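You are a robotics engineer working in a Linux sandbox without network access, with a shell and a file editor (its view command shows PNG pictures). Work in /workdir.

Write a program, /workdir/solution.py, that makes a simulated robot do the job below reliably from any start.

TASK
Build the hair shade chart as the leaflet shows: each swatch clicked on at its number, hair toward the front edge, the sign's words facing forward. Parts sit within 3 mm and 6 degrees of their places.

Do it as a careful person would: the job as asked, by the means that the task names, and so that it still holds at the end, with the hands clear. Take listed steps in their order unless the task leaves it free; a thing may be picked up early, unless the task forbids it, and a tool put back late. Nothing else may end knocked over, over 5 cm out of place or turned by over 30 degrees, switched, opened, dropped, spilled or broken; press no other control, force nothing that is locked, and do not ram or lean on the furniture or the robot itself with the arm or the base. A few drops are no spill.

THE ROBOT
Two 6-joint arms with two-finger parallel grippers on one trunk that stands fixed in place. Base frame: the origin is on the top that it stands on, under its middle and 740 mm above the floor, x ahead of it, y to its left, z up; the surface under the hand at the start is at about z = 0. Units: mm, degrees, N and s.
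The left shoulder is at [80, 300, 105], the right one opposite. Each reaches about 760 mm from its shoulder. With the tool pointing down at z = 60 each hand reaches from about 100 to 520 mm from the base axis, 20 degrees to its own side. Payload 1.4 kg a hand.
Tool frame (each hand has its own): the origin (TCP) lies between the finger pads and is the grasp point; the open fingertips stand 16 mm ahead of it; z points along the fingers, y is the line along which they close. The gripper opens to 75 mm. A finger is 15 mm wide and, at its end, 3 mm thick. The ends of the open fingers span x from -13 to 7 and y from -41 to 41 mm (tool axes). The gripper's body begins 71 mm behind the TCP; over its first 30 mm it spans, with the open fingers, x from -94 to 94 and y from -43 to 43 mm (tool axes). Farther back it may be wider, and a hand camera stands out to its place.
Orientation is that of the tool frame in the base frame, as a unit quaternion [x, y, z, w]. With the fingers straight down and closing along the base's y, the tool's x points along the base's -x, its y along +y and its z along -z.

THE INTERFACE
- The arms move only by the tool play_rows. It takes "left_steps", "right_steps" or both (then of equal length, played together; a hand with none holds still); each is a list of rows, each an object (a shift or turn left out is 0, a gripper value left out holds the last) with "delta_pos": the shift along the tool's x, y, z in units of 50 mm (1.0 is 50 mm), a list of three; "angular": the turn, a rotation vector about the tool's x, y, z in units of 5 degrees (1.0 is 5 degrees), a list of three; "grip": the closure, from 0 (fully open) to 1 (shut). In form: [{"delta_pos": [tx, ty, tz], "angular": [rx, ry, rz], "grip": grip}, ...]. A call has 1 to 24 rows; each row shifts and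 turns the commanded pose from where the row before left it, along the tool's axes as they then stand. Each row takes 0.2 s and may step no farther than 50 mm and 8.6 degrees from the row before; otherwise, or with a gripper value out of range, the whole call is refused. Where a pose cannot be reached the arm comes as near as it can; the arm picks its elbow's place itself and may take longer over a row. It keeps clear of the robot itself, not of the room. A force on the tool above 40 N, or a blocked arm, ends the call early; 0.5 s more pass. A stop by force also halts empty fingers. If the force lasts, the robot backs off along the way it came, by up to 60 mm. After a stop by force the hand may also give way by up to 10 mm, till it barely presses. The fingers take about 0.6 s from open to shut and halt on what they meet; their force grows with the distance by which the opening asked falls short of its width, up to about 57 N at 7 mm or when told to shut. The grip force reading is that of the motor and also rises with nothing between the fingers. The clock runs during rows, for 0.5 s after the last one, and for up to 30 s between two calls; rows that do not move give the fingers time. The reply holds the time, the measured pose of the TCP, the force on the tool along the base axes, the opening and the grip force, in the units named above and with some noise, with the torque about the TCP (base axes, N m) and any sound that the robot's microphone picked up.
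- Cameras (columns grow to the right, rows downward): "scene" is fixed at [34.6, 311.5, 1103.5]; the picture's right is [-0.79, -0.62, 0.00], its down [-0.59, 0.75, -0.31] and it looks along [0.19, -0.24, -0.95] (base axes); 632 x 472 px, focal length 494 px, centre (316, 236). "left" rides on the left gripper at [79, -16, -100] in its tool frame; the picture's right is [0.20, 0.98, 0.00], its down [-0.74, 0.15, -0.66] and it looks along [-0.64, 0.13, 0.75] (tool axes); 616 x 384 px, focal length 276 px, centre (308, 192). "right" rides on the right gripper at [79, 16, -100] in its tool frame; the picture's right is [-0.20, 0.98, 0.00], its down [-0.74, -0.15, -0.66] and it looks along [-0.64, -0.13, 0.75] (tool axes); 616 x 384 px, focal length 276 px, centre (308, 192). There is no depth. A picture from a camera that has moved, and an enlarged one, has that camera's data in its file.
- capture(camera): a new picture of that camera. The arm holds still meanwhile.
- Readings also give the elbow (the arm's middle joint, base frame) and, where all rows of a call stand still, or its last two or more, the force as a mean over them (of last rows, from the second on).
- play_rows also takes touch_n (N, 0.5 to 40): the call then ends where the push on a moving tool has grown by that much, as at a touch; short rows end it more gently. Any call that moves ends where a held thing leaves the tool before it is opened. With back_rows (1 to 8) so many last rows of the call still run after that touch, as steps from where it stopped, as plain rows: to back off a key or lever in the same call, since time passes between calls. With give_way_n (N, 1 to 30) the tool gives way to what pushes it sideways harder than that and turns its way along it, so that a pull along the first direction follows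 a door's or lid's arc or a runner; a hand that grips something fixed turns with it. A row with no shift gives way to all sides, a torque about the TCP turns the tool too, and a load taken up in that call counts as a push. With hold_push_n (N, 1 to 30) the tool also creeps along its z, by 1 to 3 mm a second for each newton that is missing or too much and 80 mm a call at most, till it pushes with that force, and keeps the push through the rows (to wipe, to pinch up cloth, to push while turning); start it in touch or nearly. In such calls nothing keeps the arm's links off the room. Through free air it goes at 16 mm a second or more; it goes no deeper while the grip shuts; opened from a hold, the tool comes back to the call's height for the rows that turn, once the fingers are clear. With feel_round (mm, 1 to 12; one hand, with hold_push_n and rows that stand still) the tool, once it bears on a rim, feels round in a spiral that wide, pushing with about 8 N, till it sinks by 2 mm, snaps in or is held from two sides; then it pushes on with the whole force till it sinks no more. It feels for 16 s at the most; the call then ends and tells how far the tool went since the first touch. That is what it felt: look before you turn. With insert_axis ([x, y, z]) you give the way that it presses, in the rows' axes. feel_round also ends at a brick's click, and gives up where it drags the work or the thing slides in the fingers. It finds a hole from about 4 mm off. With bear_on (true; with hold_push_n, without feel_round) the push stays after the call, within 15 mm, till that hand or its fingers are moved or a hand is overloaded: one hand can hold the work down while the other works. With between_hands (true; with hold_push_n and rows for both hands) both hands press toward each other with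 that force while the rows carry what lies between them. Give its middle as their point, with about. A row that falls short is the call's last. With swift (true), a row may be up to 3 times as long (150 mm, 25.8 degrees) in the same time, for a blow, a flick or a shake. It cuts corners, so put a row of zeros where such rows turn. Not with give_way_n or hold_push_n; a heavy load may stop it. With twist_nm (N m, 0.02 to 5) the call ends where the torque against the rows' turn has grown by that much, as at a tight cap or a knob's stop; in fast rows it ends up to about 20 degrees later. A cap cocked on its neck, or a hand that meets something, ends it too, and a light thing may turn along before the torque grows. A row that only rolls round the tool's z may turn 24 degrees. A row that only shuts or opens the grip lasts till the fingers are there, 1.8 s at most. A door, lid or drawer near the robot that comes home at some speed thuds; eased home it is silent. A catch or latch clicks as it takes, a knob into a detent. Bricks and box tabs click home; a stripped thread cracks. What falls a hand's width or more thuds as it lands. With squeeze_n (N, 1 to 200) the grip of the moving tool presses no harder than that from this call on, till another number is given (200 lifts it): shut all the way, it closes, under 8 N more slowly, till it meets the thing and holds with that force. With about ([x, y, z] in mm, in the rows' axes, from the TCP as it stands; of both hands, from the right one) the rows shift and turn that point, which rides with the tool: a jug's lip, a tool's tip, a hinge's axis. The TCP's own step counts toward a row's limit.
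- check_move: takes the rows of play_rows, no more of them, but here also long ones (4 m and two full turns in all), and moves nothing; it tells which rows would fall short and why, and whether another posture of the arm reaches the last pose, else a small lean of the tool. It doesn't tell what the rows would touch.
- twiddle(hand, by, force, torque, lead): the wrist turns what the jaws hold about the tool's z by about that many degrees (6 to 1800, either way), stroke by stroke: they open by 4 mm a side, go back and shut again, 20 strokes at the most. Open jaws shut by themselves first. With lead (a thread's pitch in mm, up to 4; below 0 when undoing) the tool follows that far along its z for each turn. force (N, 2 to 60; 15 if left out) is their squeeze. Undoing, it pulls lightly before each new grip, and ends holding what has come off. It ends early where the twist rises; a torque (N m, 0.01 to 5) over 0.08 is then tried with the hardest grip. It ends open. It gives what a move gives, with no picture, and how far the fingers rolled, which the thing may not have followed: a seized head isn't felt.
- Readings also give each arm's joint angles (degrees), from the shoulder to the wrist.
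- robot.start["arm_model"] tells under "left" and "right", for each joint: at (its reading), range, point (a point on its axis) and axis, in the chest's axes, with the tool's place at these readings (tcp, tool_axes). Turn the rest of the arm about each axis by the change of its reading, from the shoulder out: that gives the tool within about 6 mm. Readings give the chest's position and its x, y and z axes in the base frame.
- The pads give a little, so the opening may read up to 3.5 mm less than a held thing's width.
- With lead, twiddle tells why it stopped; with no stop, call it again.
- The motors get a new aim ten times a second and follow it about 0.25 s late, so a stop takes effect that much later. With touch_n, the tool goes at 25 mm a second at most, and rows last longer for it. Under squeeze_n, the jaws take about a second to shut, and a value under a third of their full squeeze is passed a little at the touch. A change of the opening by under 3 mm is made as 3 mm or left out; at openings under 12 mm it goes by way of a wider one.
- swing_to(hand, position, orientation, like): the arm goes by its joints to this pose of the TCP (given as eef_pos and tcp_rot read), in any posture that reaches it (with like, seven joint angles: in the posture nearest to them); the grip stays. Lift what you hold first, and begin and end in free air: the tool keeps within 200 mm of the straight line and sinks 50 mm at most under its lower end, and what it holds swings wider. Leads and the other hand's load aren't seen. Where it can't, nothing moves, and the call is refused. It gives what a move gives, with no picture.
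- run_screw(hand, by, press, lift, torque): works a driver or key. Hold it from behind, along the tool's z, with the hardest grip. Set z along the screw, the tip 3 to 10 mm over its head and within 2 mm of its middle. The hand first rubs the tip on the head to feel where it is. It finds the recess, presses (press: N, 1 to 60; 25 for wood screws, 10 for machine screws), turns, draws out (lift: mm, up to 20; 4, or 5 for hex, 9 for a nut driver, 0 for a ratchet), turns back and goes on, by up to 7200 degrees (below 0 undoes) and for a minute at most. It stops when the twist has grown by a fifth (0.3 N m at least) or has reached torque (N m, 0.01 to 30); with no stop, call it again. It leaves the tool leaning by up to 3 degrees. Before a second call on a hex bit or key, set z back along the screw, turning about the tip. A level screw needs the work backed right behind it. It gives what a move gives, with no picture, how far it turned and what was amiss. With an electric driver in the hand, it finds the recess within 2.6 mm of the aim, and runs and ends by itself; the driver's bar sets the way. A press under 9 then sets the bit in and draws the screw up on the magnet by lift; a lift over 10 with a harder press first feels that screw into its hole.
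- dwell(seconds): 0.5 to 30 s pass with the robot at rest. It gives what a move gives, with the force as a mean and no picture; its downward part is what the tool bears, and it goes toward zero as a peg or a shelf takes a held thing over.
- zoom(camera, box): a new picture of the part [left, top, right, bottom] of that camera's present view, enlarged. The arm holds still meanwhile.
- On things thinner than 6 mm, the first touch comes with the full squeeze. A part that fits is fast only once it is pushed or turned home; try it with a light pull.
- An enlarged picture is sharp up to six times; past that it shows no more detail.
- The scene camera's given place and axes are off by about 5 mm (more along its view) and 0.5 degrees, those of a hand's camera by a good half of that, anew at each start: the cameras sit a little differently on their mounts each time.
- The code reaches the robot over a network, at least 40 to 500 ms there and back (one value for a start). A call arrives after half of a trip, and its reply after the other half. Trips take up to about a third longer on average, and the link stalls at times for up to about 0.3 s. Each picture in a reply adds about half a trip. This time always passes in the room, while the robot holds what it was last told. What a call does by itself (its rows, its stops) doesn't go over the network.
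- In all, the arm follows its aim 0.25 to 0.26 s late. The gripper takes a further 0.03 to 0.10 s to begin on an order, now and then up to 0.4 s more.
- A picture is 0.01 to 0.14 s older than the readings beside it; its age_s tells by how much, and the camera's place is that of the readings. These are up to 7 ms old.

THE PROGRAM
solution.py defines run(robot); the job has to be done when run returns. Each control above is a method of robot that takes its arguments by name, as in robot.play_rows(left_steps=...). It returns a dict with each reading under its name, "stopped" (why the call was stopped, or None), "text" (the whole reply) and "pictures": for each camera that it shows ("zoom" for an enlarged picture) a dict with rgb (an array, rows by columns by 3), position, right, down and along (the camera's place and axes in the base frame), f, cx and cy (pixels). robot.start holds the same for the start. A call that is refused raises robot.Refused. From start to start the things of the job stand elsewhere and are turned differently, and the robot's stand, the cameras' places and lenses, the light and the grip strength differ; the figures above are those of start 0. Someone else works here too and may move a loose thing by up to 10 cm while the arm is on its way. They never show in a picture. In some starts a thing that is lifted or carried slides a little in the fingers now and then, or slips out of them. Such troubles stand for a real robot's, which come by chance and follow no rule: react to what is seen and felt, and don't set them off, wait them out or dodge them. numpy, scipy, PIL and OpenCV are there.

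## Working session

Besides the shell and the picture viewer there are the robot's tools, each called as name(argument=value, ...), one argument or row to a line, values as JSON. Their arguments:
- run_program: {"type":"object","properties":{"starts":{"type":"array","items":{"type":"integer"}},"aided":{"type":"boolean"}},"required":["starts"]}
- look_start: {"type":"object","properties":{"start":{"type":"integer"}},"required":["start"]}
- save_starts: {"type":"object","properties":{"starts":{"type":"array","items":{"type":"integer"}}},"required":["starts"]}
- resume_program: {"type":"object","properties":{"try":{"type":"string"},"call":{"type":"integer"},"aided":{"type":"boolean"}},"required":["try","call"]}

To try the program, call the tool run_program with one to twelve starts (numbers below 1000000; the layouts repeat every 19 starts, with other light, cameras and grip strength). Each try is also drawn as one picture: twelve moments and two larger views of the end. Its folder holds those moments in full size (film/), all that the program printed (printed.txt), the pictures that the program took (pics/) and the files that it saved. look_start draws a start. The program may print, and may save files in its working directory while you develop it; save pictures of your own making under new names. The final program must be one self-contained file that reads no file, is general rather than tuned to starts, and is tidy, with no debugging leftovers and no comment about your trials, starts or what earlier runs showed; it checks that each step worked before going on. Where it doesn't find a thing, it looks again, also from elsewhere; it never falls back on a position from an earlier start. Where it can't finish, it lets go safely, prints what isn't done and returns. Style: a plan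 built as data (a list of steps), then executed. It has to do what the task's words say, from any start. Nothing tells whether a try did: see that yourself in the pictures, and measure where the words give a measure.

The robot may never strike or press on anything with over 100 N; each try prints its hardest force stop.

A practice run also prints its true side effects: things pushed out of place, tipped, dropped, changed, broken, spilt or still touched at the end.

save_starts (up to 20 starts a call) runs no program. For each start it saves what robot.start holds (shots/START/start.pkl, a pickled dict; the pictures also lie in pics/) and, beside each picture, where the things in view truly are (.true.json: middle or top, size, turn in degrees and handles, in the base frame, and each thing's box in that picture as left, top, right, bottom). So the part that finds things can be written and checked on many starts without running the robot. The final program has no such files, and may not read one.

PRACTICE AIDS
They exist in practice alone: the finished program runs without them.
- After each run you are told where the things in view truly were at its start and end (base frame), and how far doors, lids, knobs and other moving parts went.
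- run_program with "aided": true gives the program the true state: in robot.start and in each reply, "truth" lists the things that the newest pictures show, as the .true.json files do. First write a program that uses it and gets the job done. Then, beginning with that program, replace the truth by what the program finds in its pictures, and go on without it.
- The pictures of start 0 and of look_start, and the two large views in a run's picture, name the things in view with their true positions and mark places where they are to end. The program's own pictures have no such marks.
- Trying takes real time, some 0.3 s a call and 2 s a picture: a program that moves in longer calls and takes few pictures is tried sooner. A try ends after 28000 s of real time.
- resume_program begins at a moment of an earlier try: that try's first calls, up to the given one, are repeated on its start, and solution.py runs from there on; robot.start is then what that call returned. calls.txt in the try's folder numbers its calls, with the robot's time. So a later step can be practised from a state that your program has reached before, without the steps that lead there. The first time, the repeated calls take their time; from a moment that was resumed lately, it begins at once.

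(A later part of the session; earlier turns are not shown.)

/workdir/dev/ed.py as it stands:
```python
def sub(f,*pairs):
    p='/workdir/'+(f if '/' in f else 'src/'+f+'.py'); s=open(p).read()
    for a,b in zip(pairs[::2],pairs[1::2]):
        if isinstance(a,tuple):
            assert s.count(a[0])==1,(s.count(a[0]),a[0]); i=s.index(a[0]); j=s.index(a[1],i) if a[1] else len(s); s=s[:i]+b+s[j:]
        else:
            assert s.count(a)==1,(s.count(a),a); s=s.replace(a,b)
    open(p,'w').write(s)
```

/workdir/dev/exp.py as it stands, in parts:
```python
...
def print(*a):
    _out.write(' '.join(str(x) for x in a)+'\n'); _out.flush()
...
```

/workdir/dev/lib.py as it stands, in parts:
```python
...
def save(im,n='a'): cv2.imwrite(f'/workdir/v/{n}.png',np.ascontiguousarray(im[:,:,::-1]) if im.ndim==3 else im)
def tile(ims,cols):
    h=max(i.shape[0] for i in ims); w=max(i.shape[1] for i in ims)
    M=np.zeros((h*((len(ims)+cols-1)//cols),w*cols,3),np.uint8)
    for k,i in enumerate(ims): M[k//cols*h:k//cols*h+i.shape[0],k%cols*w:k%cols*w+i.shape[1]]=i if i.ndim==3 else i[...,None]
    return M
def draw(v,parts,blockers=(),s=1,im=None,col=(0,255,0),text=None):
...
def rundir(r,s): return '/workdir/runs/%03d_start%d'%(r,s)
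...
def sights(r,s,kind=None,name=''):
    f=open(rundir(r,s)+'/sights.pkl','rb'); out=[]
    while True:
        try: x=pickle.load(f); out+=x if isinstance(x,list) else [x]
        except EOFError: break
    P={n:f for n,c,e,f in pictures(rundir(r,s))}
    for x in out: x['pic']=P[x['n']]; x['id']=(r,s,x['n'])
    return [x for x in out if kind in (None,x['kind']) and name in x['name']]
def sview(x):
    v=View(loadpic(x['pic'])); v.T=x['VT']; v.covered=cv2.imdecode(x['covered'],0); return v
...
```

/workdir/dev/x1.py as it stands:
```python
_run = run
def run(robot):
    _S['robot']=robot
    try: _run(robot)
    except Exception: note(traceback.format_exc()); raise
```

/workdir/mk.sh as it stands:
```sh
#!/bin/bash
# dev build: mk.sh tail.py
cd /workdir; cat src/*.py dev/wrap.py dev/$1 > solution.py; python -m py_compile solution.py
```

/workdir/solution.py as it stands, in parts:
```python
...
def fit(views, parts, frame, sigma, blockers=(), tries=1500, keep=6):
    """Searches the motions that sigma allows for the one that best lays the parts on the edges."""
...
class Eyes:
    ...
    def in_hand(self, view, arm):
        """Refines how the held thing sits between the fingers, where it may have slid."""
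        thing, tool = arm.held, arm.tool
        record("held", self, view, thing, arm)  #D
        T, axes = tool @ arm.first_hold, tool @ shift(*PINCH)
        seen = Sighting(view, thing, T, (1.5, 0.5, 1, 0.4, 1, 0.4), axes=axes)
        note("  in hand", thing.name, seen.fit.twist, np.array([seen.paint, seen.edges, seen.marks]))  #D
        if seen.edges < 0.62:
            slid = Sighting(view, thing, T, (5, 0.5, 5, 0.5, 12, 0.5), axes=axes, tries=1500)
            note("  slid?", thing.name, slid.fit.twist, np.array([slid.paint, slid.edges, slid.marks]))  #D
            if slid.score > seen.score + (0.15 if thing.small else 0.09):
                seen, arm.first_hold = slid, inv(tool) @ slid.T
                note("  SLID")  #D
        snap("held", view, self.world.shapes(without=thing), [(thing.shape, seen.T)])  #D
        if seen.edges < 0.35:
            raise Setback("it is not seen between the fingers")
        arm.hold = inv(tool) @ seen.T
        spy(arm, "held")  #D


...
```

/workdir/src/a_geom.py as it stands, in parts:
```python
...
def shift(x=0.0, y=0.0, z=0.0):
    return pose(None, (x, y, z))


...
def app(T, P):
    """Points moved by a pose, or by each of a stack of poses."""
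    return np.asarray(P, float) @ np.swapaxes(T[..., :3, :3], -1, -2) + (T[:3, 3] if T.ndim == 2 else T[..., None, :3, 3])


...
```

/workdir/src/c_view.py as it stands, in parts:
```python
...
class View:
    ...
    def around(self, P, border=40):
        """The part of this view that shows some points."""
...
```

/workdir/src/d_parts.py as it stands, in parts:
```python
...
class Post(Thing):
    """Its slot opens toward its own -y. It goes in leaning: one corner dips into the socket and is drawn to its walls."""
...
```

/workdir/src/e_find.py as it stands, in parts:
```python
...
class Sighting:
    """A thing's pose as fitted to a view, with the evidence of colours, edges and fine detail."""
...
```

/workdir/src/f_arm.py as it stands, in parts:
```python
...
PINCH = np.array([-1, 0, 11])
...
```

```bash
cd /workdir && awk '/CHECKPOINT left post/{f=1} f' runs/031_start151/out.txt | grep -v "confirm\|settle" | cut -c1-220 | head -110
```

```text
446 990 == CHECKPOINT left post real 2007 cpu 123 rss 519
446 990  move right 1.13 False  [ 230. -136. 6.] 40 0 grip [ 0. -0.26 -0.97] [ 0. 0. 54.]
449 997   look right False [-1.36 -0.04 0.17 0.15 -0.17 -0.29] sigma [1.65 1.66 1.48 0.41 0.41 0.38] 0.62 1183
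449 997   lying left post [ 0.63 0.11 -0.95 -0.43 0.33 2.14] [0.92 0.74 0.35]
451 1003   width 17.3
454 1009   look right False [ 0.36 -0.66 0.4 0.03 -0.12 -0.45] sigma [1.64 1.64 1.48 0.39 0.4 0.39] 0.66 1058
454 1009   in hand left post [ 0.37 -0.8 0.42 0.4 -0.31 0.31] [0.64 0.82 0.35]
457 1015 == CHECKPOINT left post real 2048 cpu 127 rss 519
457 1015  move left 0.01 True  [468.26 165.97 16. ] 1 0 grip [ 0. -0.26 -0.97] [ 0. 0. 54.]
461 1024   look left False [-1.33 0.39 0.79 0.33 -0.06 0.03] sigma [2.22 2.33 1.98 0.48 0.47 0.48] 0.6 1650
461 1024   lying left post [-1.32 1.58 -0.13 0.12 0.01 1.93] [0.94 0.86 0.3 ]
463 1030   width 17.3
466 1036   look left True [ 0.6 2. 0.44 0.1 -0.02 -0.08] sigma [1.56 1.54 1.42 0.37 0.37 0.37] 0.66 1560
466 1036   in hand left post [ 0.01 0.34 -0.33 -0.12 0.03 0.02] [0.49 0.54 0.35]
466 1036   slid? left post [-3.52 1.24 4.96 -0.92 2.29 -0.28] [0.6 0.66 0.35]
466 1036   SLID
468 1040   look left True [-0.71 0.44 0.45 0.11 -0.01 0.09] sigma [1.25 1.24 1.26 0.33 0.32 0.32] 0.66 1550
468 1040   in hand left post [-0.43 0.13 0.36 -0.12 0.17 -0.31] [0.6 0.65 0.35]
468 1040   aim [[-0.87 0.82 -2.01]]
469 1046   DOWN [[-1.39 1.92 6.98]] [-1.3 0.4 4.4]
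471 1051   look left True [-0.81 0.09 0.68 0.05 -0.04 0.11] sigma [1.12 1.11 1.15 0.3 0.3 0.29] 0.66 1552
471 1051   in hand left post [-0.48 0.15 0.42 -0.06 0.1 -0.31] [0.6 0.63 0.35]
471 1051   aim [[-1.28 0.33 -3.53]]
472 1057   DOWN [[-1.73 3.14 7.18]] [-0.3 -0.6 5.5]
474 1061   look left True [-0.13 0.19 0.21 0.03 0.05 0.1 ] sigma [1.06 1.06 1.1 0.29 0.28 0.27] 0.66 1546
474 1061   in hand left post [-0.48 0.07 0.38 -0.08 0.17 -0.3 ] [0.61 0.62 0.35]
474 1061   aim [[-1.49 -0.19 -2.79]]
475 1065   aim [[-0.34 0.16 -0.71]]
476 1070   DOWN [[0.85 3.64 7.02]] [-0.8 0.1 2.4]
478 1074   look left True [-0.42 0.1 0.51 0.12 0.07 0.16] sigma [1.03 1.03 1.07 0.28 0.27 0.27] 0.67 1566
478 1074   in hand left post [-0.49 0.02 0.18 -0.05 0.37 -0.29] [0.59 0.66 0.35]
478 1074   aim [[0.06 1.75 1.51]]
479 1078   aim [[-0.47 -0.37 0.57]]
480 1084   DOWN [[-3.17 3.25 7.52]] [-0.6 0.1 3.3]
482 1088   look left True [-0.52 0.18 0.56 0.03 0.01 0.04] sigma [1.01 1.01 1.05 0.27 0.27 0.26] 0.67 1568
482 1088   in hand left post [-0.52 0.03 0.33 -0.05 0.31 -0.34] [0.59 0.67 0.35]
482 1088   aim [[-1.15 0.23 -0.76]]
483 1094   DOWN [[-1.28 4.28 7.32]] [-1.1 0.4 3.7]
485 1098   look left True [ 0.31 0.07 -0.1 -0.03 0.06 -0.1 ] sigma [0.99 0.99 1.02 0.26 0.26 0.25] 0.66 1529
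485 1098   in hand left post [-0.55 0.02 0.38 -0.12 0.26 -0.23] [0.61 0.62 0.35]
485 1098   aim [[-0.25 -1.01 -1.36]]
486 1105   DOWN [[-1.52 2.45 6.86]] [-0.3 0.6 4.6]
488 1109   look left True [-0.03 0.36 -0.04 0.1 0.14 -0.02] sigma [0.97 0.97 1.01 0.26 0.26 0.25] 0.66 1549
488 1109   in hand left post [-0.65 -0.02 0.54 0.09 0.29 -0.46] [0.59 0.63 0.35]
488 1109   aim [[-0.47 0.22 0.58]]
489 1115   DOWN [[1.32 3.72 6.92]] [-1.3 1.4 3.2]
491 1119   look left True [-0.35 0.09 0.14 0.06 0.02 -0.02] sigma [0.97 0.97 1. 0.26 0.25 0.25] 0.66 1562
491 1119   in hand left post [-0.51 0.01 0.25 -0.06 0.29 -0.24] [0.6 0.65 0.35]
491 1119   aim [[ 0.13 -0.03 1.07]]
492 1126   DOWN [[-5. 3.23 7.23]] [-0.9 0.5 3. ]
492 1126 SETBACK it does not go in
496 1134   look left False [ 0.48 -0.71 -0.22 -0.12 -0.18 -0.04] sigma [1.34 1.33 1.26 0.33 0.33 0.32] 0.62 1602
515 1155   chart [ 0.01 -0.01 0. -0. -0. -0.01] 0.65 3293 [ 0.01 -0.01 0. -0. -0. -0.01] 0.65
517 1172 == CHECKPOINT left post real 2398 cpu 137 rss 519
517 1172  move left 0.55 True  [468.27 165.95 16. ] 1 0 grip [ 0. -0.5 -0.87] [ 0. 0. 54.]
520 1177   look left False [-0.12 0.36 -0.12 0.03 0.05 -0.05] sigma [1.85 1.85 1.61 0.41 0.42 0.42] 0.6 1667
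520 1177   lying left post [ 0.26 -0.55 -0.25 -0.23 0.14 0.44] [0.91 0.86 0.14]
523 1186   width 17.3
526 1192   look left True [ 0.36 0.17 -0.5 -0.05 0.08 -0.09] sigma [1.36 1.33 1.29 0.32 0.32 0.33] 0.69 1413
526 1192   in hand left post [-0.64 0.31 -0.22 -0.14 0.52 0.05] [0.44 0.59 0.26]
526 1192   slid? left post [-1.05 0.36 0.3 -0.18 0.99 0.08] [0.44 0.59 0.25]
528 1196   look left True [-0.01 -0.33 -0.37 -0.1 0.04 0.06] sigma [1.21 1.2 1.22 0.31 0.31 0.31] 0.67 1343
528 1196   in hand left post [-0.97 0.37 0.17 -0.46 0.47 0.08] [0.49 0.53 0.26]
528 1196   slid? left post [-3.69 1.1 4.13 -0.81 3.31 -0.38] [0.54 0.68 0.2 ]
528 1196   SLID
528 1196   aim [[ 0.63 -1.03 -5.91]]
530 1204   DOWN [[ 1.26 -2.03 -0.26]] [ 0.1 -0.3 0.4]
533 1207   look left True [ 0.29 -0.08 -0.59 -0.22 -0.09 -0.03] sigma [1.39 1.39 1.29 0.33 0.33 0.33] 0.68 1533
533 1207   lying left post [ 0.61 -1.74 -0.58 -0.45 -0.24 -0.21] [0.73 0.83 0.35]
533 1207   RESULT left post [ 0.72 -2.03 -0.58 -0.45 -0.23 -0.21]
533 1207 == CHECKPOINT right post real 2468 cpu 140 rss 519
533 1207  move right 0.91 True  [471.6 -34.02 16. ] -179 0 grip [ 0. -0.26 -0.97] [ 0. 0. 54.]
537 1217   look right False [ 2.37 -1.87 -0.19 -0.18 0.02 -0.43] sigma [2.63 2.56 1.92 0.55 0.6 0.49] 0.68 164
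537 1217   lying right post [-0.13 -0.25 -0.26 -0.39 0.18 -1.22] [0.75 0.73 0.5 ]
539 1223   width 17.3
543 1231   look right True [ 2.22 0.37 0.42 0.32 -0.45 -0.36] sigma [1.99 1.94 1.77 0.43 0.45 0.44] 0.64 954
543 1231   in hand right post [ 0.15 -0.51 -0.42 0.09 -0.06 -0. ] [0.42 0.61 0.51]
543 1231   slid? right post [ 2.14 0.48 -2.02 -0.42 2.29 -0.14] [0.39 0.66 0.5 ]
545 1235   look right True [-0.45 0.73 -0.43 0.04 -0.55 -0.07] sigma [1.32 1.22 1.32 0.35 0.38 0.33] 0.65 882
545 1235   in hand right post [-0.1 -0.52 -0.32 0.26 -0.42 0.03] [0.44 0.7 0.54]
545 1235   aim [[-2.3 -0.07 -2.84]]
546 1238   aim [[-0.99 -0.86 -3.94]]
547 1243   DOWN [[-0.95 0.16 -1.35]] [-1.3 0.4 0.2]
550 1247   look right True [ 0.99 0. 0.29 0.08 -0.06 0.12] sigma [1.5 1.47 1.39 0.38 0.4 0.37] 0.64 1052
550 1247   lying right post [ 0.24 -0.4 -0.56 -0.01 0.03 0.2 ] [0.79 0.77 0.44]
550 1247   RESULT right post [-0.21 0.41 -0.56 0.01 -0.03 0.2 ]
565 1261   chart [ 0.07 0.02 0. -0. -0. 0.03] 0.65 3479 [ 0.06 0.02 0. -0. -0. 0.03] 0.65
567 1278 == CHECKPOINT sign real 2581 cpu 146 rss 519
567 1278  move right 1.38 True  [470. 66.06 32. ] 1 0 grip [ 0. 0.66 -0.75] [ 0. -45. 52.]
570 1284   look right False [ 0.86 0.81 -1.23 0.02 0.26 0.76] sigma [2.18 2.04 2. 0.49 0.49 0.55] 0.55 2579
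570 1284   lying sign [ 0.7 3.12 0.15 0.44 -1.26 0.17] [0.34 0.83 0. ]
572 1290   width 2.9
575 1297   look right True [ 1.11 -0.78 -1.4 -0.31 -0.29 0.11] sigma [2.19 2.19 2.04 0.48 0.48 0.49] 0.68 716
575 1297   in hand sign [ 0.43 -0.67 0.06 -0.37 0.08 -0.53] [0.29 0.78 0. ]
577 1302   look right True [ 0.06 -0.18 -1.07 0.05 0.14 0.24] sigma [1.27 1.31 1.49 0.36 0.35 0.35] 0.72 649
577 1302   in hand sign [ 0.7 -0.6 0.07 -0.35 0.47 -0.59] [0.29 0.63 0. ]
577 1302   aim [[-0.25 -0.97 -4.56] [-0.34 -0.68 -6.72]]
581 1324   DOWN [[ 0.04 -0.34 30.83] [ 0.52 -0.33 30.16]] [ 0. -0.1 -1.2]
583 1331   DOWN [[ 0.42 1.26 -1.79] [ 0.12 1.25 -0.99]] [-0.2 0.2 0.4]
586 1334   look right True [ 0.37 0.5 0.84 -0.11 -0.12 0.06] sigma [1.28 1.28 1.38 0.34 0.33 0.32] 0.69 878
586 1334   lying sign [ 1.15 0.77 -0.27 0.27 -1.24 0.08] [0.31 0.88 0. ]
586 1334   RESULT sign [ 1.83 0.88 -0.26 0.25 -1.24 0.08]
603 1351   chart [ 0.09 -0.08 0. 0. -0. -0.07] 0.65 3512 [ 0.09 -0.08 0. 0. -0. -0.07] 0.65
605 1369 == CHECKPOINT end real 2741 cpu 154 rss 520
```

```bash
cd /workdir && awk '/CHECKPOINT right post/{f=1} f' runs/031_start137/out.txt | grep -v "confirm\|settle" | cut -c1-220 | head -50
```

```text
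458 908 == CHECKPOINT right post real 1906 cpu 130 rss 501
458 908  move right 0.26 True  [458.81 -23.27 16. ] 177 0 grip [ 0. -0.38 -0.92] [ 0. 0. 54.]
461 916   look right False [ 0.24 1.8 -0.38 -0.02 0.11 0.3 ] sigma [1.83 1.85 1.62 0.42 0.42 0.4 ] 0.7 2259
461 916   lying right post [ 0.43 0.92 -0.09 0.4 -0.01 -1.09] [0.48 0.9 0.35]
463 921   width 17.5
464 922    ROUTE right post 7 [ 878.58 863.59 848.6 828.59 803.57 768.49 818.09 0. 1359.2 718.82 1404.24 690.75] [144.47 60.29 95.47 461.4 -30.81 102.69]
466 927   look right True [ 2.72 -2.9 -0.25 -0.5 -0.2 0.36] sigma [1.97 1.92 1.84 0.43 0.44 0.44] 0.74 1536
466 927   in hand right post [-1.47 0.18 0.77 0.32 1.41 0.27] [0.55 0.66 0.35]
468 931   look right True [-0.3 -0.08 -0.5 -0.16 -0.03 -0.08] sigma [1.25 1.23 1.32 0.33 0.33 0.32] 0.73 1451
468 931   in hand right post [-1.19 0.29 0.06 0.04 0.96 0.26] [0.5 0.62 0.35]
468 931   slid? right post [-4.81 -0.6 3.45 0.39 -1.07 0.04] [0.55 0.72 0.35]
468 931   SLID
468 931   aim [[ 1.48 4.33 -3.37]]
469 934   aim [[-0.77 -1.24 -1.13]]
470 939   DOWN [[0.18 0.14 9.45]] [ 0.1 -0.7 4.4]
472 942   look right True [ 0.07 -0.3 -0.01 -0.08 0.09 -0.04] sigma [1.1 1.11 1.17 0.3 0.3 0.29] 0.73 1509
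472 942   in hand right post [ 2.08 0.32 -0.05 -0.16 2.4 0.4 ] [0.6 0.71 0.35]
472 942   aim [[-0.87 -3.45 -2.1 ]]
473 945   aim [[-0.06 -1.75 -1.72]]
474 948   aim [[-0.59 -0.16 -1.27]]
475 953   DOWN [[-0.55 0.65 9.17]] [ 0.2 -0.2 4.3]
477 957   look right True [ 0.32 -0.5 -0.37 0.06 0.01 0.05] sigma [1.07 1.07 1.12 0.29 0.28 0.28] 0.75 1475
477 957   in hand right post [ 0.11 -0.06 -0.11 -0.15 0.32 0.1 ] [0.55 0.72 0.35]
477 957   aim [[-0.97 3.85 0.11]]
478 960   aim [[0.1 0.37 2.37]]
479 965   DOWN [[0.44 0.49 9.8 ]] [1. 0.1 3.8]
481 969   look right True [ 0.1 -0.28 0.15 -0.02 0.06 0. ] sigma [1.01 1.02 1.06 0.28 0.27 0.26] 0.74 1498
481 969   in hand right post [ 2.31 0.32 0.12 -0.04 2.11 0.29] [0.61 0.71 0.35]
481 969   aim [[-0.85 -3.36 -1.48]]
482 972   aim [[-0.67 -0.26 -1.04]]
483 978   DOWN [[-1.42 0.99 9.16]] [-1.5 -0.2 2.9]
485 981   look right True [-0. -0.07 0.21 -0.01 0.05 0.03] sigma [1. 1. 1.05 0.27 0.27 0.26] 0.74 1487
485 981   in hand right post [ 2.39 0.35 0.13 -0.12 2.01 0.34] [0.55 0.73 0.32]
485 981   aim [[-0.08 0.2 0.8 ]]
486 987   DOWN [[ 0.43 3.73 -2.31]] [1.7 0.1 1.6]
489 990   look right True [-0.65 -0.35 -0.75 -0.1 -0.1 -0.11] sigma [1.91 1.93 1.7 0.44 0.44 0.45] 0.73 1676
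489 990   lying right post [-0.49 -0.44 0.05 0.79 -0.48 -0.9 ] [0.81 0.83 0.35]
489 990   RESULT right post [ 0.19 -0.02 0.06 -0.81 0.43 -0.9 ]
505 1004   chart [ 0. -0.05 0. 0. -0. -0.04] 0.67 3479 [ 0. -0.05 0. 0. -0. -0.04] 0.67
507 1017 == CHECKPOINT sign real 2126 cpu 139 rss 501
507 1017  move right 2.59 True  [464.61 76.41 32. ] -3 0 grip [ 0. 0.66 -0.75] [ 0. -30. 52.]
510 1022   look right False [-0.84 1.24 0.57 -0.2 0.18 0.09] sigma [2.19 2.07 1.92 0.49 0.49 0.5 ] 0.6 2531
510 1022   lying sign [ 0.83 2.74 -0.14 0.47 -1.46 0.16] [0.4 0.86 0. ]
512 1027   width 2.8
515 1034   look right True [-0.47 1.18 0.47 -0.01 -0.3 -0.19] sigma [1.56 1.55 1.48 0.36 0.36 0.37] 0.73 555
515 1034   in hand sign [ 0.97 -0.33 -0.57 -0.33 0.12 0.24] [0.34 0.87 0. ]
517 1038   look right True [ 0.92 -0.3 -0.38 0.22 -0.03 0.12] sigma [1.31 1.27 1.36 0.33 0.34 0.33] 0.76 547
517 1038   in hand sign [ 1.18 -0.33 -0.55 -0.32 0.31 0.25] [0.36 0.78 0. ]
517 1038   aim [[-2.41 -0.62 -5.8 ] [-2.34 -0.38 -7.57]]
518 1041   aim [[-0.86 -0.13 -2.91] [-0.64 -0.02 -3.79]]
```

```bash
cd /workdir && for f in runs/0{17,20,22,23,29,31}_*/out.txt; do grep -B2 -A8 "SLID" $f | grep "in hand\|slid?\|SLID\|DOWN" | awk -v f=$(basename $(dirname $f)) '{print f, $0}' | cut -c1-170; done | head -150
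```

```text
017_start32 639 1277   in hand swatch T3 [ 0.86 -0.05 1.1 0.04 0.57 -0.09] [0.57 0.58 0.04]
017_start32 639 1277   slid? swatch T3 [-0.32 -0.32 2.82 0.12 3.13 -0.07] [0.6 0.69 0.16]
017_start32 639 1277   SLID
017_start32 642 1282   in hand swatch T3 [-0.03 -0.02 0.17 0.01 -0.55 0. ] [0.61 0.79 0.11]
017_start32 645 1289   DOWN [[-0.1 0.51 -0.8 ]] [-1.1 -0.9 3.7]
017_start32 713 1428   in hand left post [ 0.4 -0.44 0.4 0.24 -0.24 -0.07] [0.46 0.31 0.35]
017_start32 713 1428   slid? left post [ 4.22 -0.47 2.84 0.38 -15.53 -0.02] [0.5 0.61 0. ]
017_start32 713 1428   SLID
023_start101 484 1085   in hand right post [-0.29 0.32 0.25 -0.07 -0.14 0.07] [0.53 0.55 0.35]
023_start101 484 1085   slid? right post [-5.36 -1.05 8.5 0.33 3.76 0.44] [0.65 0.66 0.27]
023_start101 484 1085   SLID
023_start101 486 1089   in hand right post [-0.19 -0.25 -0.13 -0. 0.19 0.24] [0.65 0.67 0. ]
023_start101 487 1095   DOWN [[-1.13 -1.94 6.04]] [-0.5 0.2 2.6]
023_start101 489 1100   in hand right post [-0.35 -0.23 -0.06 -0. 0.39 0.26] [0.65 0.69 0. ]
023_start101 540 1235   in hand right post [-0.3 0.17 0.08 0.01 0.04 0.01] [0.5 0.5 0.35]
023_start101 540 1235   slid? right post [-4.47 -0.78 5.02 0.74 4.01 0.34] [0.58 0.61 0.34]
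023_start101 540 1235   SLID
023_start101 542 1239   in hand right post [-0.06 -0.08 0.07 0.06 -0.05 0.25] [0.58 0.65 0.34]
023_start102 644 1299   in hand sign [ 1.13 -0.41 -0.22 0.23 1.71 -0.56] [0.31 0.51 0. ]
023_start102 644 1299   slid? sign [-0.39 -0.26 -3.09 -0.28 9.85 0.31] [0.35 0.67 0. ]
023_start102 644 1299   SLID
029_start220022 333 686   in hand swatch B1 [-0.22 0.02 0.53 0.02 -0.47 -0.08] [ 0.47 0.58 -0.12]
029_start220022 333 686   slid? swatch B1 [-0.43 -0.02 0.88 0.02 3.9 -0.07] [0.44 0.68 0.06]
029_start220022 333 686   SLID
029_start220022 335 690   in hand swatch B1 [-0.17 -0.17 0.11 0.02 0.12 0.04] [0.4 0.75 0.23]
029_start220022 336 694   DOWN [[-1.3 0.52 -0.11]] [-0.2 0.9 3.7]
031_start137 468 931   in hand right post [-1.19 0.29 0.06 0.04 0.96 0.26] [0.5 0.62 0.35]
031_start137 468 931   slid? right post [-4.81 -0.6 3.45 0.39 -1.07 0.04] [0.55 0.72 0.35]
031_start137 468 931   SLID
031_start137 470 939   DOWN [[0.18 0.14 9.45]] [ 0.1 -0.7 4.4]
031_start137 472 942   in hand right post [ 2.08 0.32 -0.05 -0.16 2.4 0.4 ] [0.6 0.71 0.35]
031_start151 466 1036   in hand left post [ 0.01 0.34 -0.33 -0.12 0.03 0.02] [0.49 0.54 0.35]
031_start151 466 1036   slid? left post [-3.52 1.24 4.96 -0.92 2.29 -0.28] [0.6 0.66 0.35]
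031_start151 466 1036   SLID
031_start151 468 1040   in hand left post [-0.43 0.13 0.36 -0.12 0.17 -0.31] [0.6 0.65 0.35]
031_start151 469 1046   DOWN [[-1.39 1.92 6.98]] [-1.3 0.4 4.4]
031_start151 471 1051   in hand left post [-0.48 0.15 0.42 -0.06 0.1 -0.31] [0.6 0.63 0.35]
031_start151 528 1196   in hand left post [-0.97 0.37 0.17 -0.46 0.47 0.08] [0.49 0.53 0.26]
031_start151 528 1196   slid? left post [-3.69 1.1 4.13 -0.81 3.31 -0.38] [0.54 0.68 0.2 ]
031_start151 528 1196   SLID
031_start151 530 1204   DOWN [[ 1.26 -2.03 -0.26]] [ 0.1 -0.3 0.4]
```

```bash
cd /workdir && cat dev/lib.py | head -90; ls runs/031_start151 | grep "046[0-9]"
```

```text
import glob, json, pickle, time, sys, os
for _f in sorted(glob.glob('/workdir/src/*.py')): exec(compile(open(_f).read(),_f,'exec'))
exec(open('/workdir/dev/wrap.py').read())
def note(*a): print(*a)
_snap=snap
def snap(*a): pass
def called(*a): pass
def make_parts(): return [p for s in make_plan() for p in s.parts]
def record(*a): pass
def loadpic(f):
    f=f[:-4] if f.endswith('.png') else f
    p=json.load(open(f+'.json')); p={k:np.array(v) if isinstance(v,list) else v for k,v in p.items()}
    p['rgb']=cv2.imread(f+'.png')[:,:,::-1].copy(); return p
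def save(im,n='a'): cv2.imwrite(f'/workdir/v/{n}.png',np.ascontiguousarray(im[:,:,::-1]) if im.ndim==3 else im)
def tile(ims,cols):
    h=max(i.shape[0] for i in ims); w=max(i.shape[1] for i in ims)
    M=np.zeros((h*((len(ims)+cols-1)//cols),w*cols,3),np.uint8)
    for k,i in enumerate(ims): M[k//cols*h:k//cols*h+i.shape[0],k%cols*w:k%cols*w+i.shape[1]]=i if i.ndim==3 else i[...,None]
    return M
def draw(v,parts,blockers=(),s=1,im=None,col=(0,255,0),text=None):
    if im is None:
        im=v.rgb.copy(); im[v.covered>0]=im[v.covered>0]//2+np.array([40,0,0],np.uint8)
        im=cv2.resize(im,None,fx=s,fy=s,interpolation=cv2.INTER_CUBIC if s>1 else cv2.INTER_AREA)
    if parts:
        P,D=v.outline(parts,blockers); uv=v.project(P)
        for u in uv[v.shows(uv)]: cv2.circle(im,tuple(int(x) for x in np.rint(((u+.5)*s-.5)*16)),12,col,-1,cv2.LINE_AA,4)
    if text: cv2.putText(im,text,(3,12),0,.45,(255,255,0))
    return im
def rect(v,F,xr,yr,s):
    X,Y=np.meshgrid(np.arange(xr[1],xr[0],-1/s),np.arange(yr[1],yr[0],-1/s),indexing='ij')
    return v.colours(v.project(app(F,np.stack([X,Y,0*X],-1)))).astype(np.uint8)
def runpics(run):
    """(call, name, kw, readings, picture file) for each picture of a run that saved log.pkl"""
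    d=glob.glob(f'/workdir/runs/{run:03d}_*')[0]
    log=pickle.load(open(d+'/log.pkl','rb'))
    fs=sorted([f for f in glob.glob(d+'/pics/*.png') if not os.path.basename(f).startswith('000_')],key=lambda f:int(os.path.basename(f).split('_')[0]))
    out=[];last=None
    for n,name,kw,e in log:
        if 'left_eef_pos' in e: last=e
        if name in('capture','zoom') and len(out)<len(fs): out.append((n,name,kw,last,fs[len(out)]))
    return out,log
def readT(e,h): return pose(Rotation.from_quat(e[h+'_tcp_rot']).as_matrix(),e[h+'_eef_pos'])

def coverfingers(v,T,w):
    for s in(-1,1):
        P=np.array([(9,0,17),(-6,0,17),(9,4,17),(-6,4,17),(14,0,-65),(-65,0,-65),(18,26,-65),(-65,26,-65)],float)
        P[:,1]=s*(P[:,1]+w/2); v.cover(app(T,P),3*v.f/130)
    v.cover(app(T,grid([-94,5],[-60,60],[-66,-80])),5)
def mosaic(s):
    fs=sorted(glob.glob(f'/workdir/runs/006_start{s}/pics/*zoom.png'))
    return stitch(loadpic(sorted(glob.glob(f'/workdir/runs/006_start{s}/pics/*scene.png'))[-1]),[loadpic(f) for f in fs],3)
SV=[0,1,2,6,7,9,12,14,16,17]
def truth(s):
    T={}
    for cam in ['scene','left','right']:
        for t in json.load(open(f'/workdir/shots/{s%19}/pics/000_{cam}.true.json'))['things']: T[(t['name'],tuple(t['centre']))]=t
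    return list(T.values())
def calls(d):
    f=open(d+'/log.pkl','rb'); out=[]
    while True:
        try: out.append(pickle.load(f))
        except EOFError: return out
def pictures(d):
    fs=sorted(glob.glob(d+'/my/*.png'))
    out=[];last=None
    for n,name,kw,e in calls(d):
        if 'left_eef_pos' in e: last=e
        if name in('capture','zoom') and len(out)<len(fs): out.append((n,kw['camera'],last,fs[len(out)]))
    return out
def rundir(r,s): return '/workdir/runs/%03d_start%d'%(r,s)
class Replay:
    """Gives the recorded pictures in their order; a move sets the readings to those of the next picture."""
    class Refused(Exception): pass
    def __init__(s,d,start,after=0):
        s.pics=[p for p in pictures(d) if p[0]>after]; s.start=pickle.load(open(d+'/start.pkl','rb')); s.n=0; s.moved=True
        if '021_' in d:
            k={}; out=[]
            for p in s.pics:
                if 'zoom' not in p[3]: k[p[1]]=k.get(p[1],0)+1
                if k[p[1]]<6: out.append(p)
            s.pics=out
    def __getattr__(s,name):
        def f(**kw):
            if name not in('capture','zoom'):
                while s.pics and 'zoom' in s.pics[0][3]: s.pics.pop(0)
                s.moved=True; return s.pics[0][2] if s.pics else s.e
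            if name=='capture' and not s.moved: return dict(text='',pictures={kw['camera']:loadpic(s.file)})
            s.moved=False
            if name=='zoom' and not (s.pics and 'zoom' in s.pics[0][3]): return dict(text='',pictures={'zoom':loadpic(s.file)})
            s.n,c,s.e,file=s.pics.pop(0); s.file=file; assert c==kw['camera'],(s.n,c,kw)
s0461_lying.jpg
s0466_held.jpg
s0468_held.jpg
```

```bash
cd /workdir && sed -n 90,130p dev/lib.py; cat > dev/t21.py <<'E'
exec(open('/workdir/dev/lib.py').read())
ims=[]
for r,s,n in [(31,151,466),(31,151,528),(31,137,468),(31,151,545)]:
    d=rundir(r,s)
    for e in sights(d):
        if e['kind']=='held' and e['n']==n:
            v=sview(d,e); th=Post('left post',1); T=e['tool']@e['first']; axes=e['tool']@shift(*PINCH)
            a=Sighting(v,th,T,(1.5,.5,1,.4,1,.4),axes=axes); b=Sighting(v,th,T,(5,.5,5,.5,12,.5),axes=axes,tries=1500)
            w=v.around(app(T,th.shape.corners),15)
            ims+=[draw(w,[],s=3),draw(w,[(th.shape,a.T)],s=3),draw(w,[(th.shape,b.T)],s=3)]
save(tile(ims,6))
E
python dev/t21.py
```

```text
            s.n,c,s.e,file=s.pics.pop(0); s.file=file; assert c==kw['camera'],(s.n,c,kw)
            return dict(text='',pictures={'zoom' if name=='zoom' else c:loadpic(file)})
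        return f
SURVEYS=[(21,s) for s in (20, 330033, 110011, 550055, 27, 69, 80, 87, 86, 47, 2, 16)]
OLD=[(16,s) for s in (20,330033,110011,23,550055,69,48,6006,8008,37,33,36)]+[(12,s) for s in (27,19,21,24,25,26)]+[(10,2)]
def alltruth(s):
    T={}
    for k in os.listdir('/workdir/shots'):
        if int(k)%19==s%19:
            for cam in ['scene','left','right']:
                for t in json.load(open(f'/workdir/shots/{k}/pics/000_{cam}.true.json'))['things']: T[(t['name'],tuple(np.round(np.array(t['centre'])/4)))]=t
    return list(T.values())
def errors(w,s):
    """rigid offset of the world from the truth, and each thing's remaining error"""
    tr=alltruth(s); ts=[t for t in [w.base]+w.parts if t.T is not None]
    C=np.array([app(t.T,(t.shape.lo+t.shape.hi)/2 if not isinstance(t,Swatch) else (-19.3,0,8.5)) for t in ts]); key=lambda t:type(t).__name__.lower() if not isinstance(t,Sign) else 'chart sign'
    cand=[np.array([x['centre'] for x in tr if key(t) in x['name']]) for t in ts]
    M=shift(*(cand[0][0]-C[0])[:2])
    for _ in range(3):
        D=np.array([c[norm(c-p).argmin()] for c,p in zip(cand,app(M,C))]); ok=norm(D-app(M,C))<25
        a,b=C[ok]-C[ok].mean(0),D[ok]-D[ok].mean(0); R=Rz(np.degrees(np.angle(((b[:,0]+1j*b[:,1])*(a[:,0]-1j*a[:,1])).sum())))
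        M=pose(R,(D[ok].mean(0)-R@C[ok].mean(0))*(1,1,0))
    w.M=M; return np.r_[(C[0]-app(M,C[0]))[:2],-yaw_of(M)],{t.name:e for t,e in zip(ts,app(M,C)-D)}
def sights(r,s,kind=None,name=''):
    f=open(rundir(r,s)+'/sights.pkl','rb'); out=[]
    while True:
        try: x=pickle.load(f); out+=x if isinstance(x,list) else [x]
        except EOFError: break
    P={n:f for n,c,e,f in pictures(rundir(r,s))}
    for x in out: x['pic']=P[x['n']]; x['id']=(r,s,x['n'])
    return [x for x in out if kind in (None,x['kind']) and name in x['name']]
def sview(x):
    v=View(loadpic(x['pic'])); v.T=x['VT']; v.covered=cv2.imdecode(x['covered'],0); return v
def sworld(x):
    w=World(make_parts())
    for t in w.things: t.T,t.seated=x['world'][t.name]
    return w,[t for t in w.things if t.name==x['name']][0]Traceback (most recent call last):
  File "/workdir/dev/t21.py", line 5, in <module>
    for e in sights(d):
             ~~~~~~^^^
TypeError: sights() missing 1 required positional argument: 's'
```

View /workdir/v/a.png

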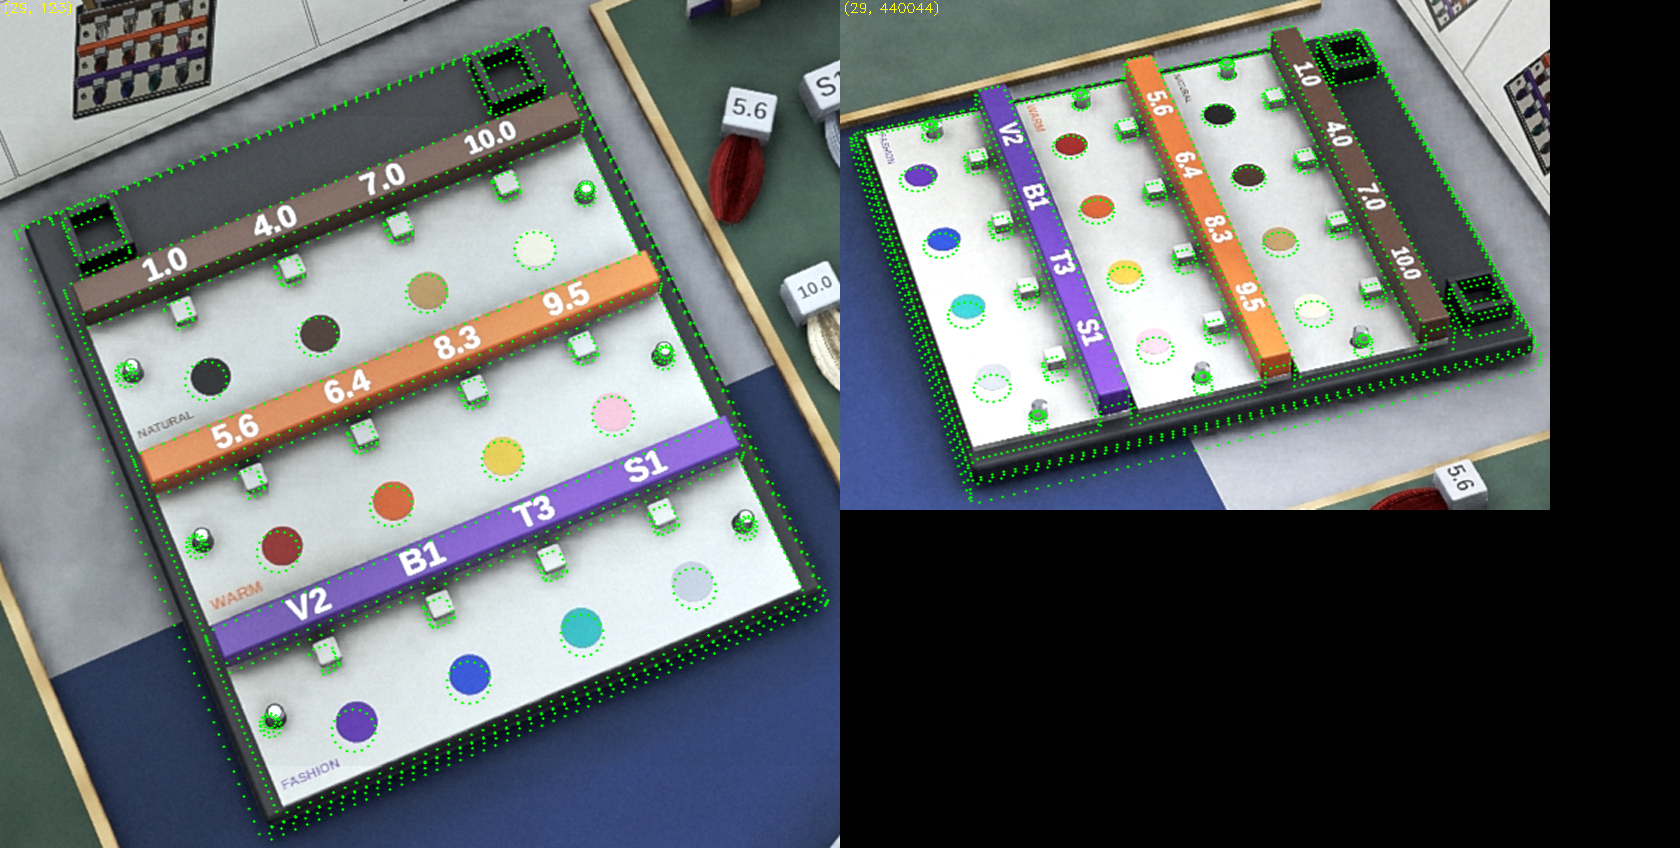

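```bash
cd /workdir && cat > dev/t21.py <<'E'
exec(open('/workdir/dev/lib.py').read())
ims=[]
for r,s,n in [(31,151,466),(31,151,528),(31,137,468),(31,151,545)]:
    for e in sights(r,s,'held'):
        if e['n']==n:
            v=sview(e); th=Post('left post',1); T=e['tool']@e['first']; axes=e['tool']@shift(*PINCH)
            a=Sighting(v,th,T,(1.5,.5,1,.4,1,.4),axes=axes); b=Sighting(v,th,T,(5,.5,5,.5,12,.5),axes=axes,tries=1500)
            w=v.around(app(T,th.shape.corners),15)
            ims+=[draw(w,[],s=3),draw(w,[(th.shape,a.T)],s=3),draw(w,[(th.shape,b.T)],s=3)]
save(tile(ims,6))
E
python dev/t21.py
```

```text
(no output)
```

View /workdir/v/a.png

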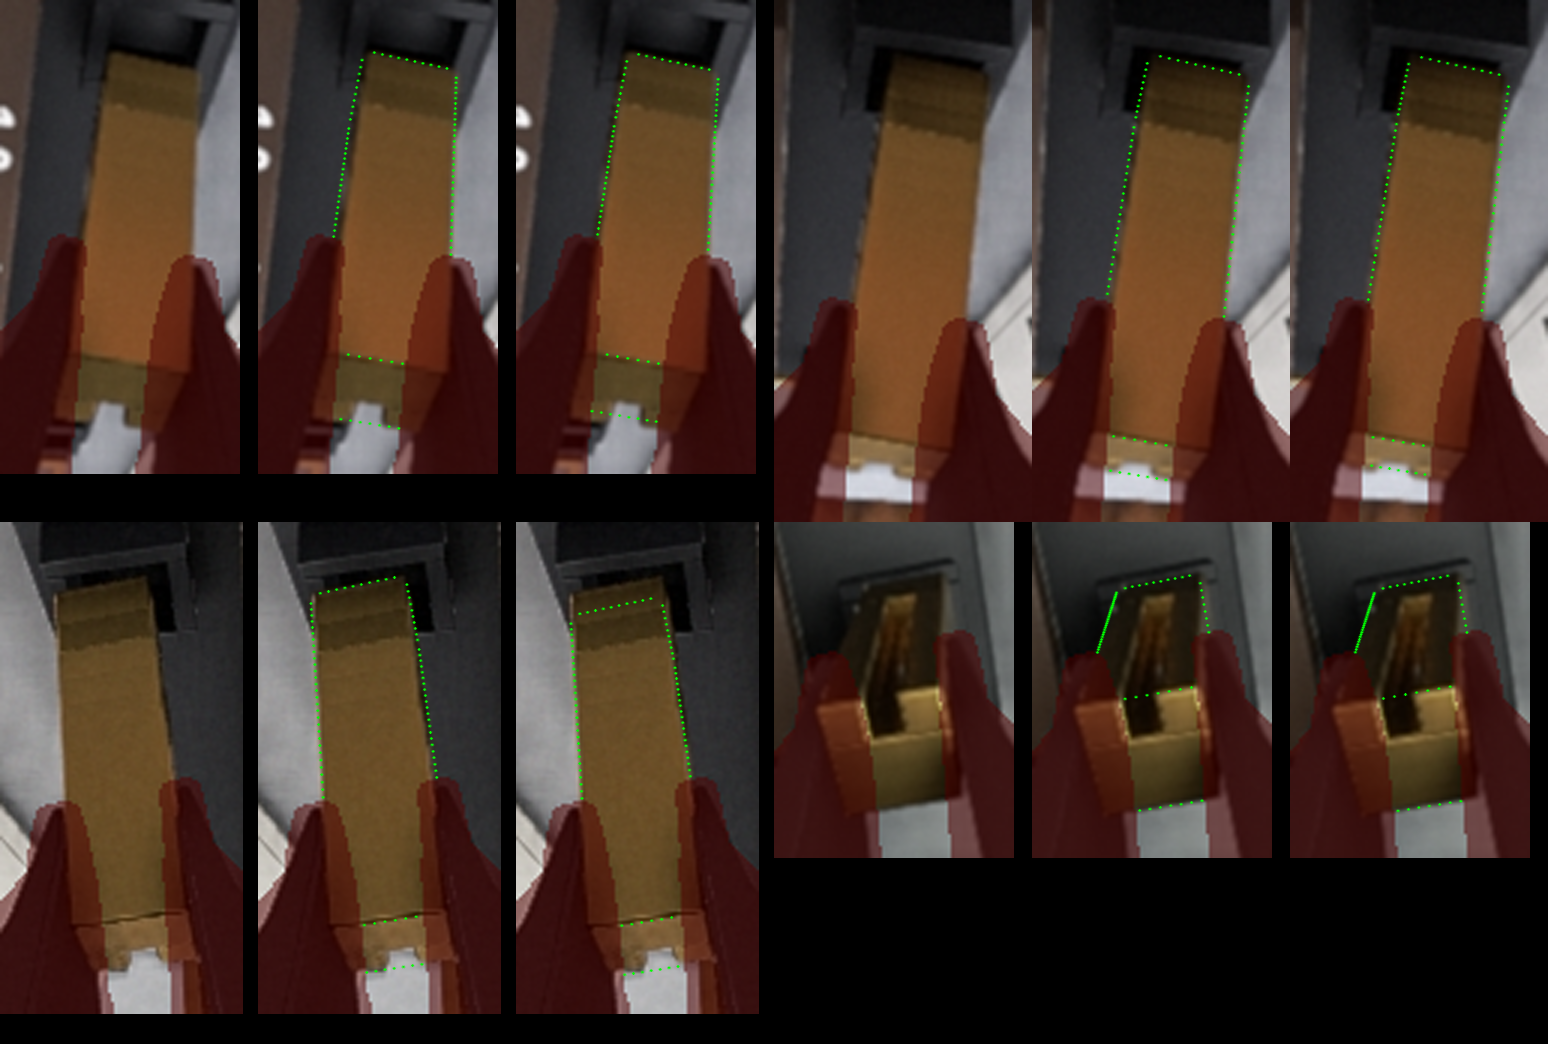

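```bash
cd /workdir && cat > /tmp/e.py <<'E'
exec(open('/workdir/dev/ed.py').read())
sub('h_eyes','''            if slid.score > seen.score + (0.15 if thing.small else 0.09):
''','''            depth = abs(slid.fit.twist[:3] @ arm.mount[:3, 2])
            if slid.score > seen.score + (0.15 if thing.small else 0.09) + 0.05 * max(0, depth - 2.5):
''','''"""Refines how the held thing sits between the fingers, where it may have slid."""''',
'''"""Refines how the held thing sits between the fingers. It may have slid; along the line of sight, that takes more proof."""''')
E
python /tmp/e.py && ./mk.sh x1.py && grep -n "depth - 2.5" solution.py; python -c "
for n in (153,154,159,160,166,157): print(n,n%19)"
```

```text
1737:            if slid.score > seen.score + (0.15 if thing.small else 0.09) + 0.05 * max(0, depth - 2.5):
153 1
154 2
159 7
160 8
166 14
157 5
```

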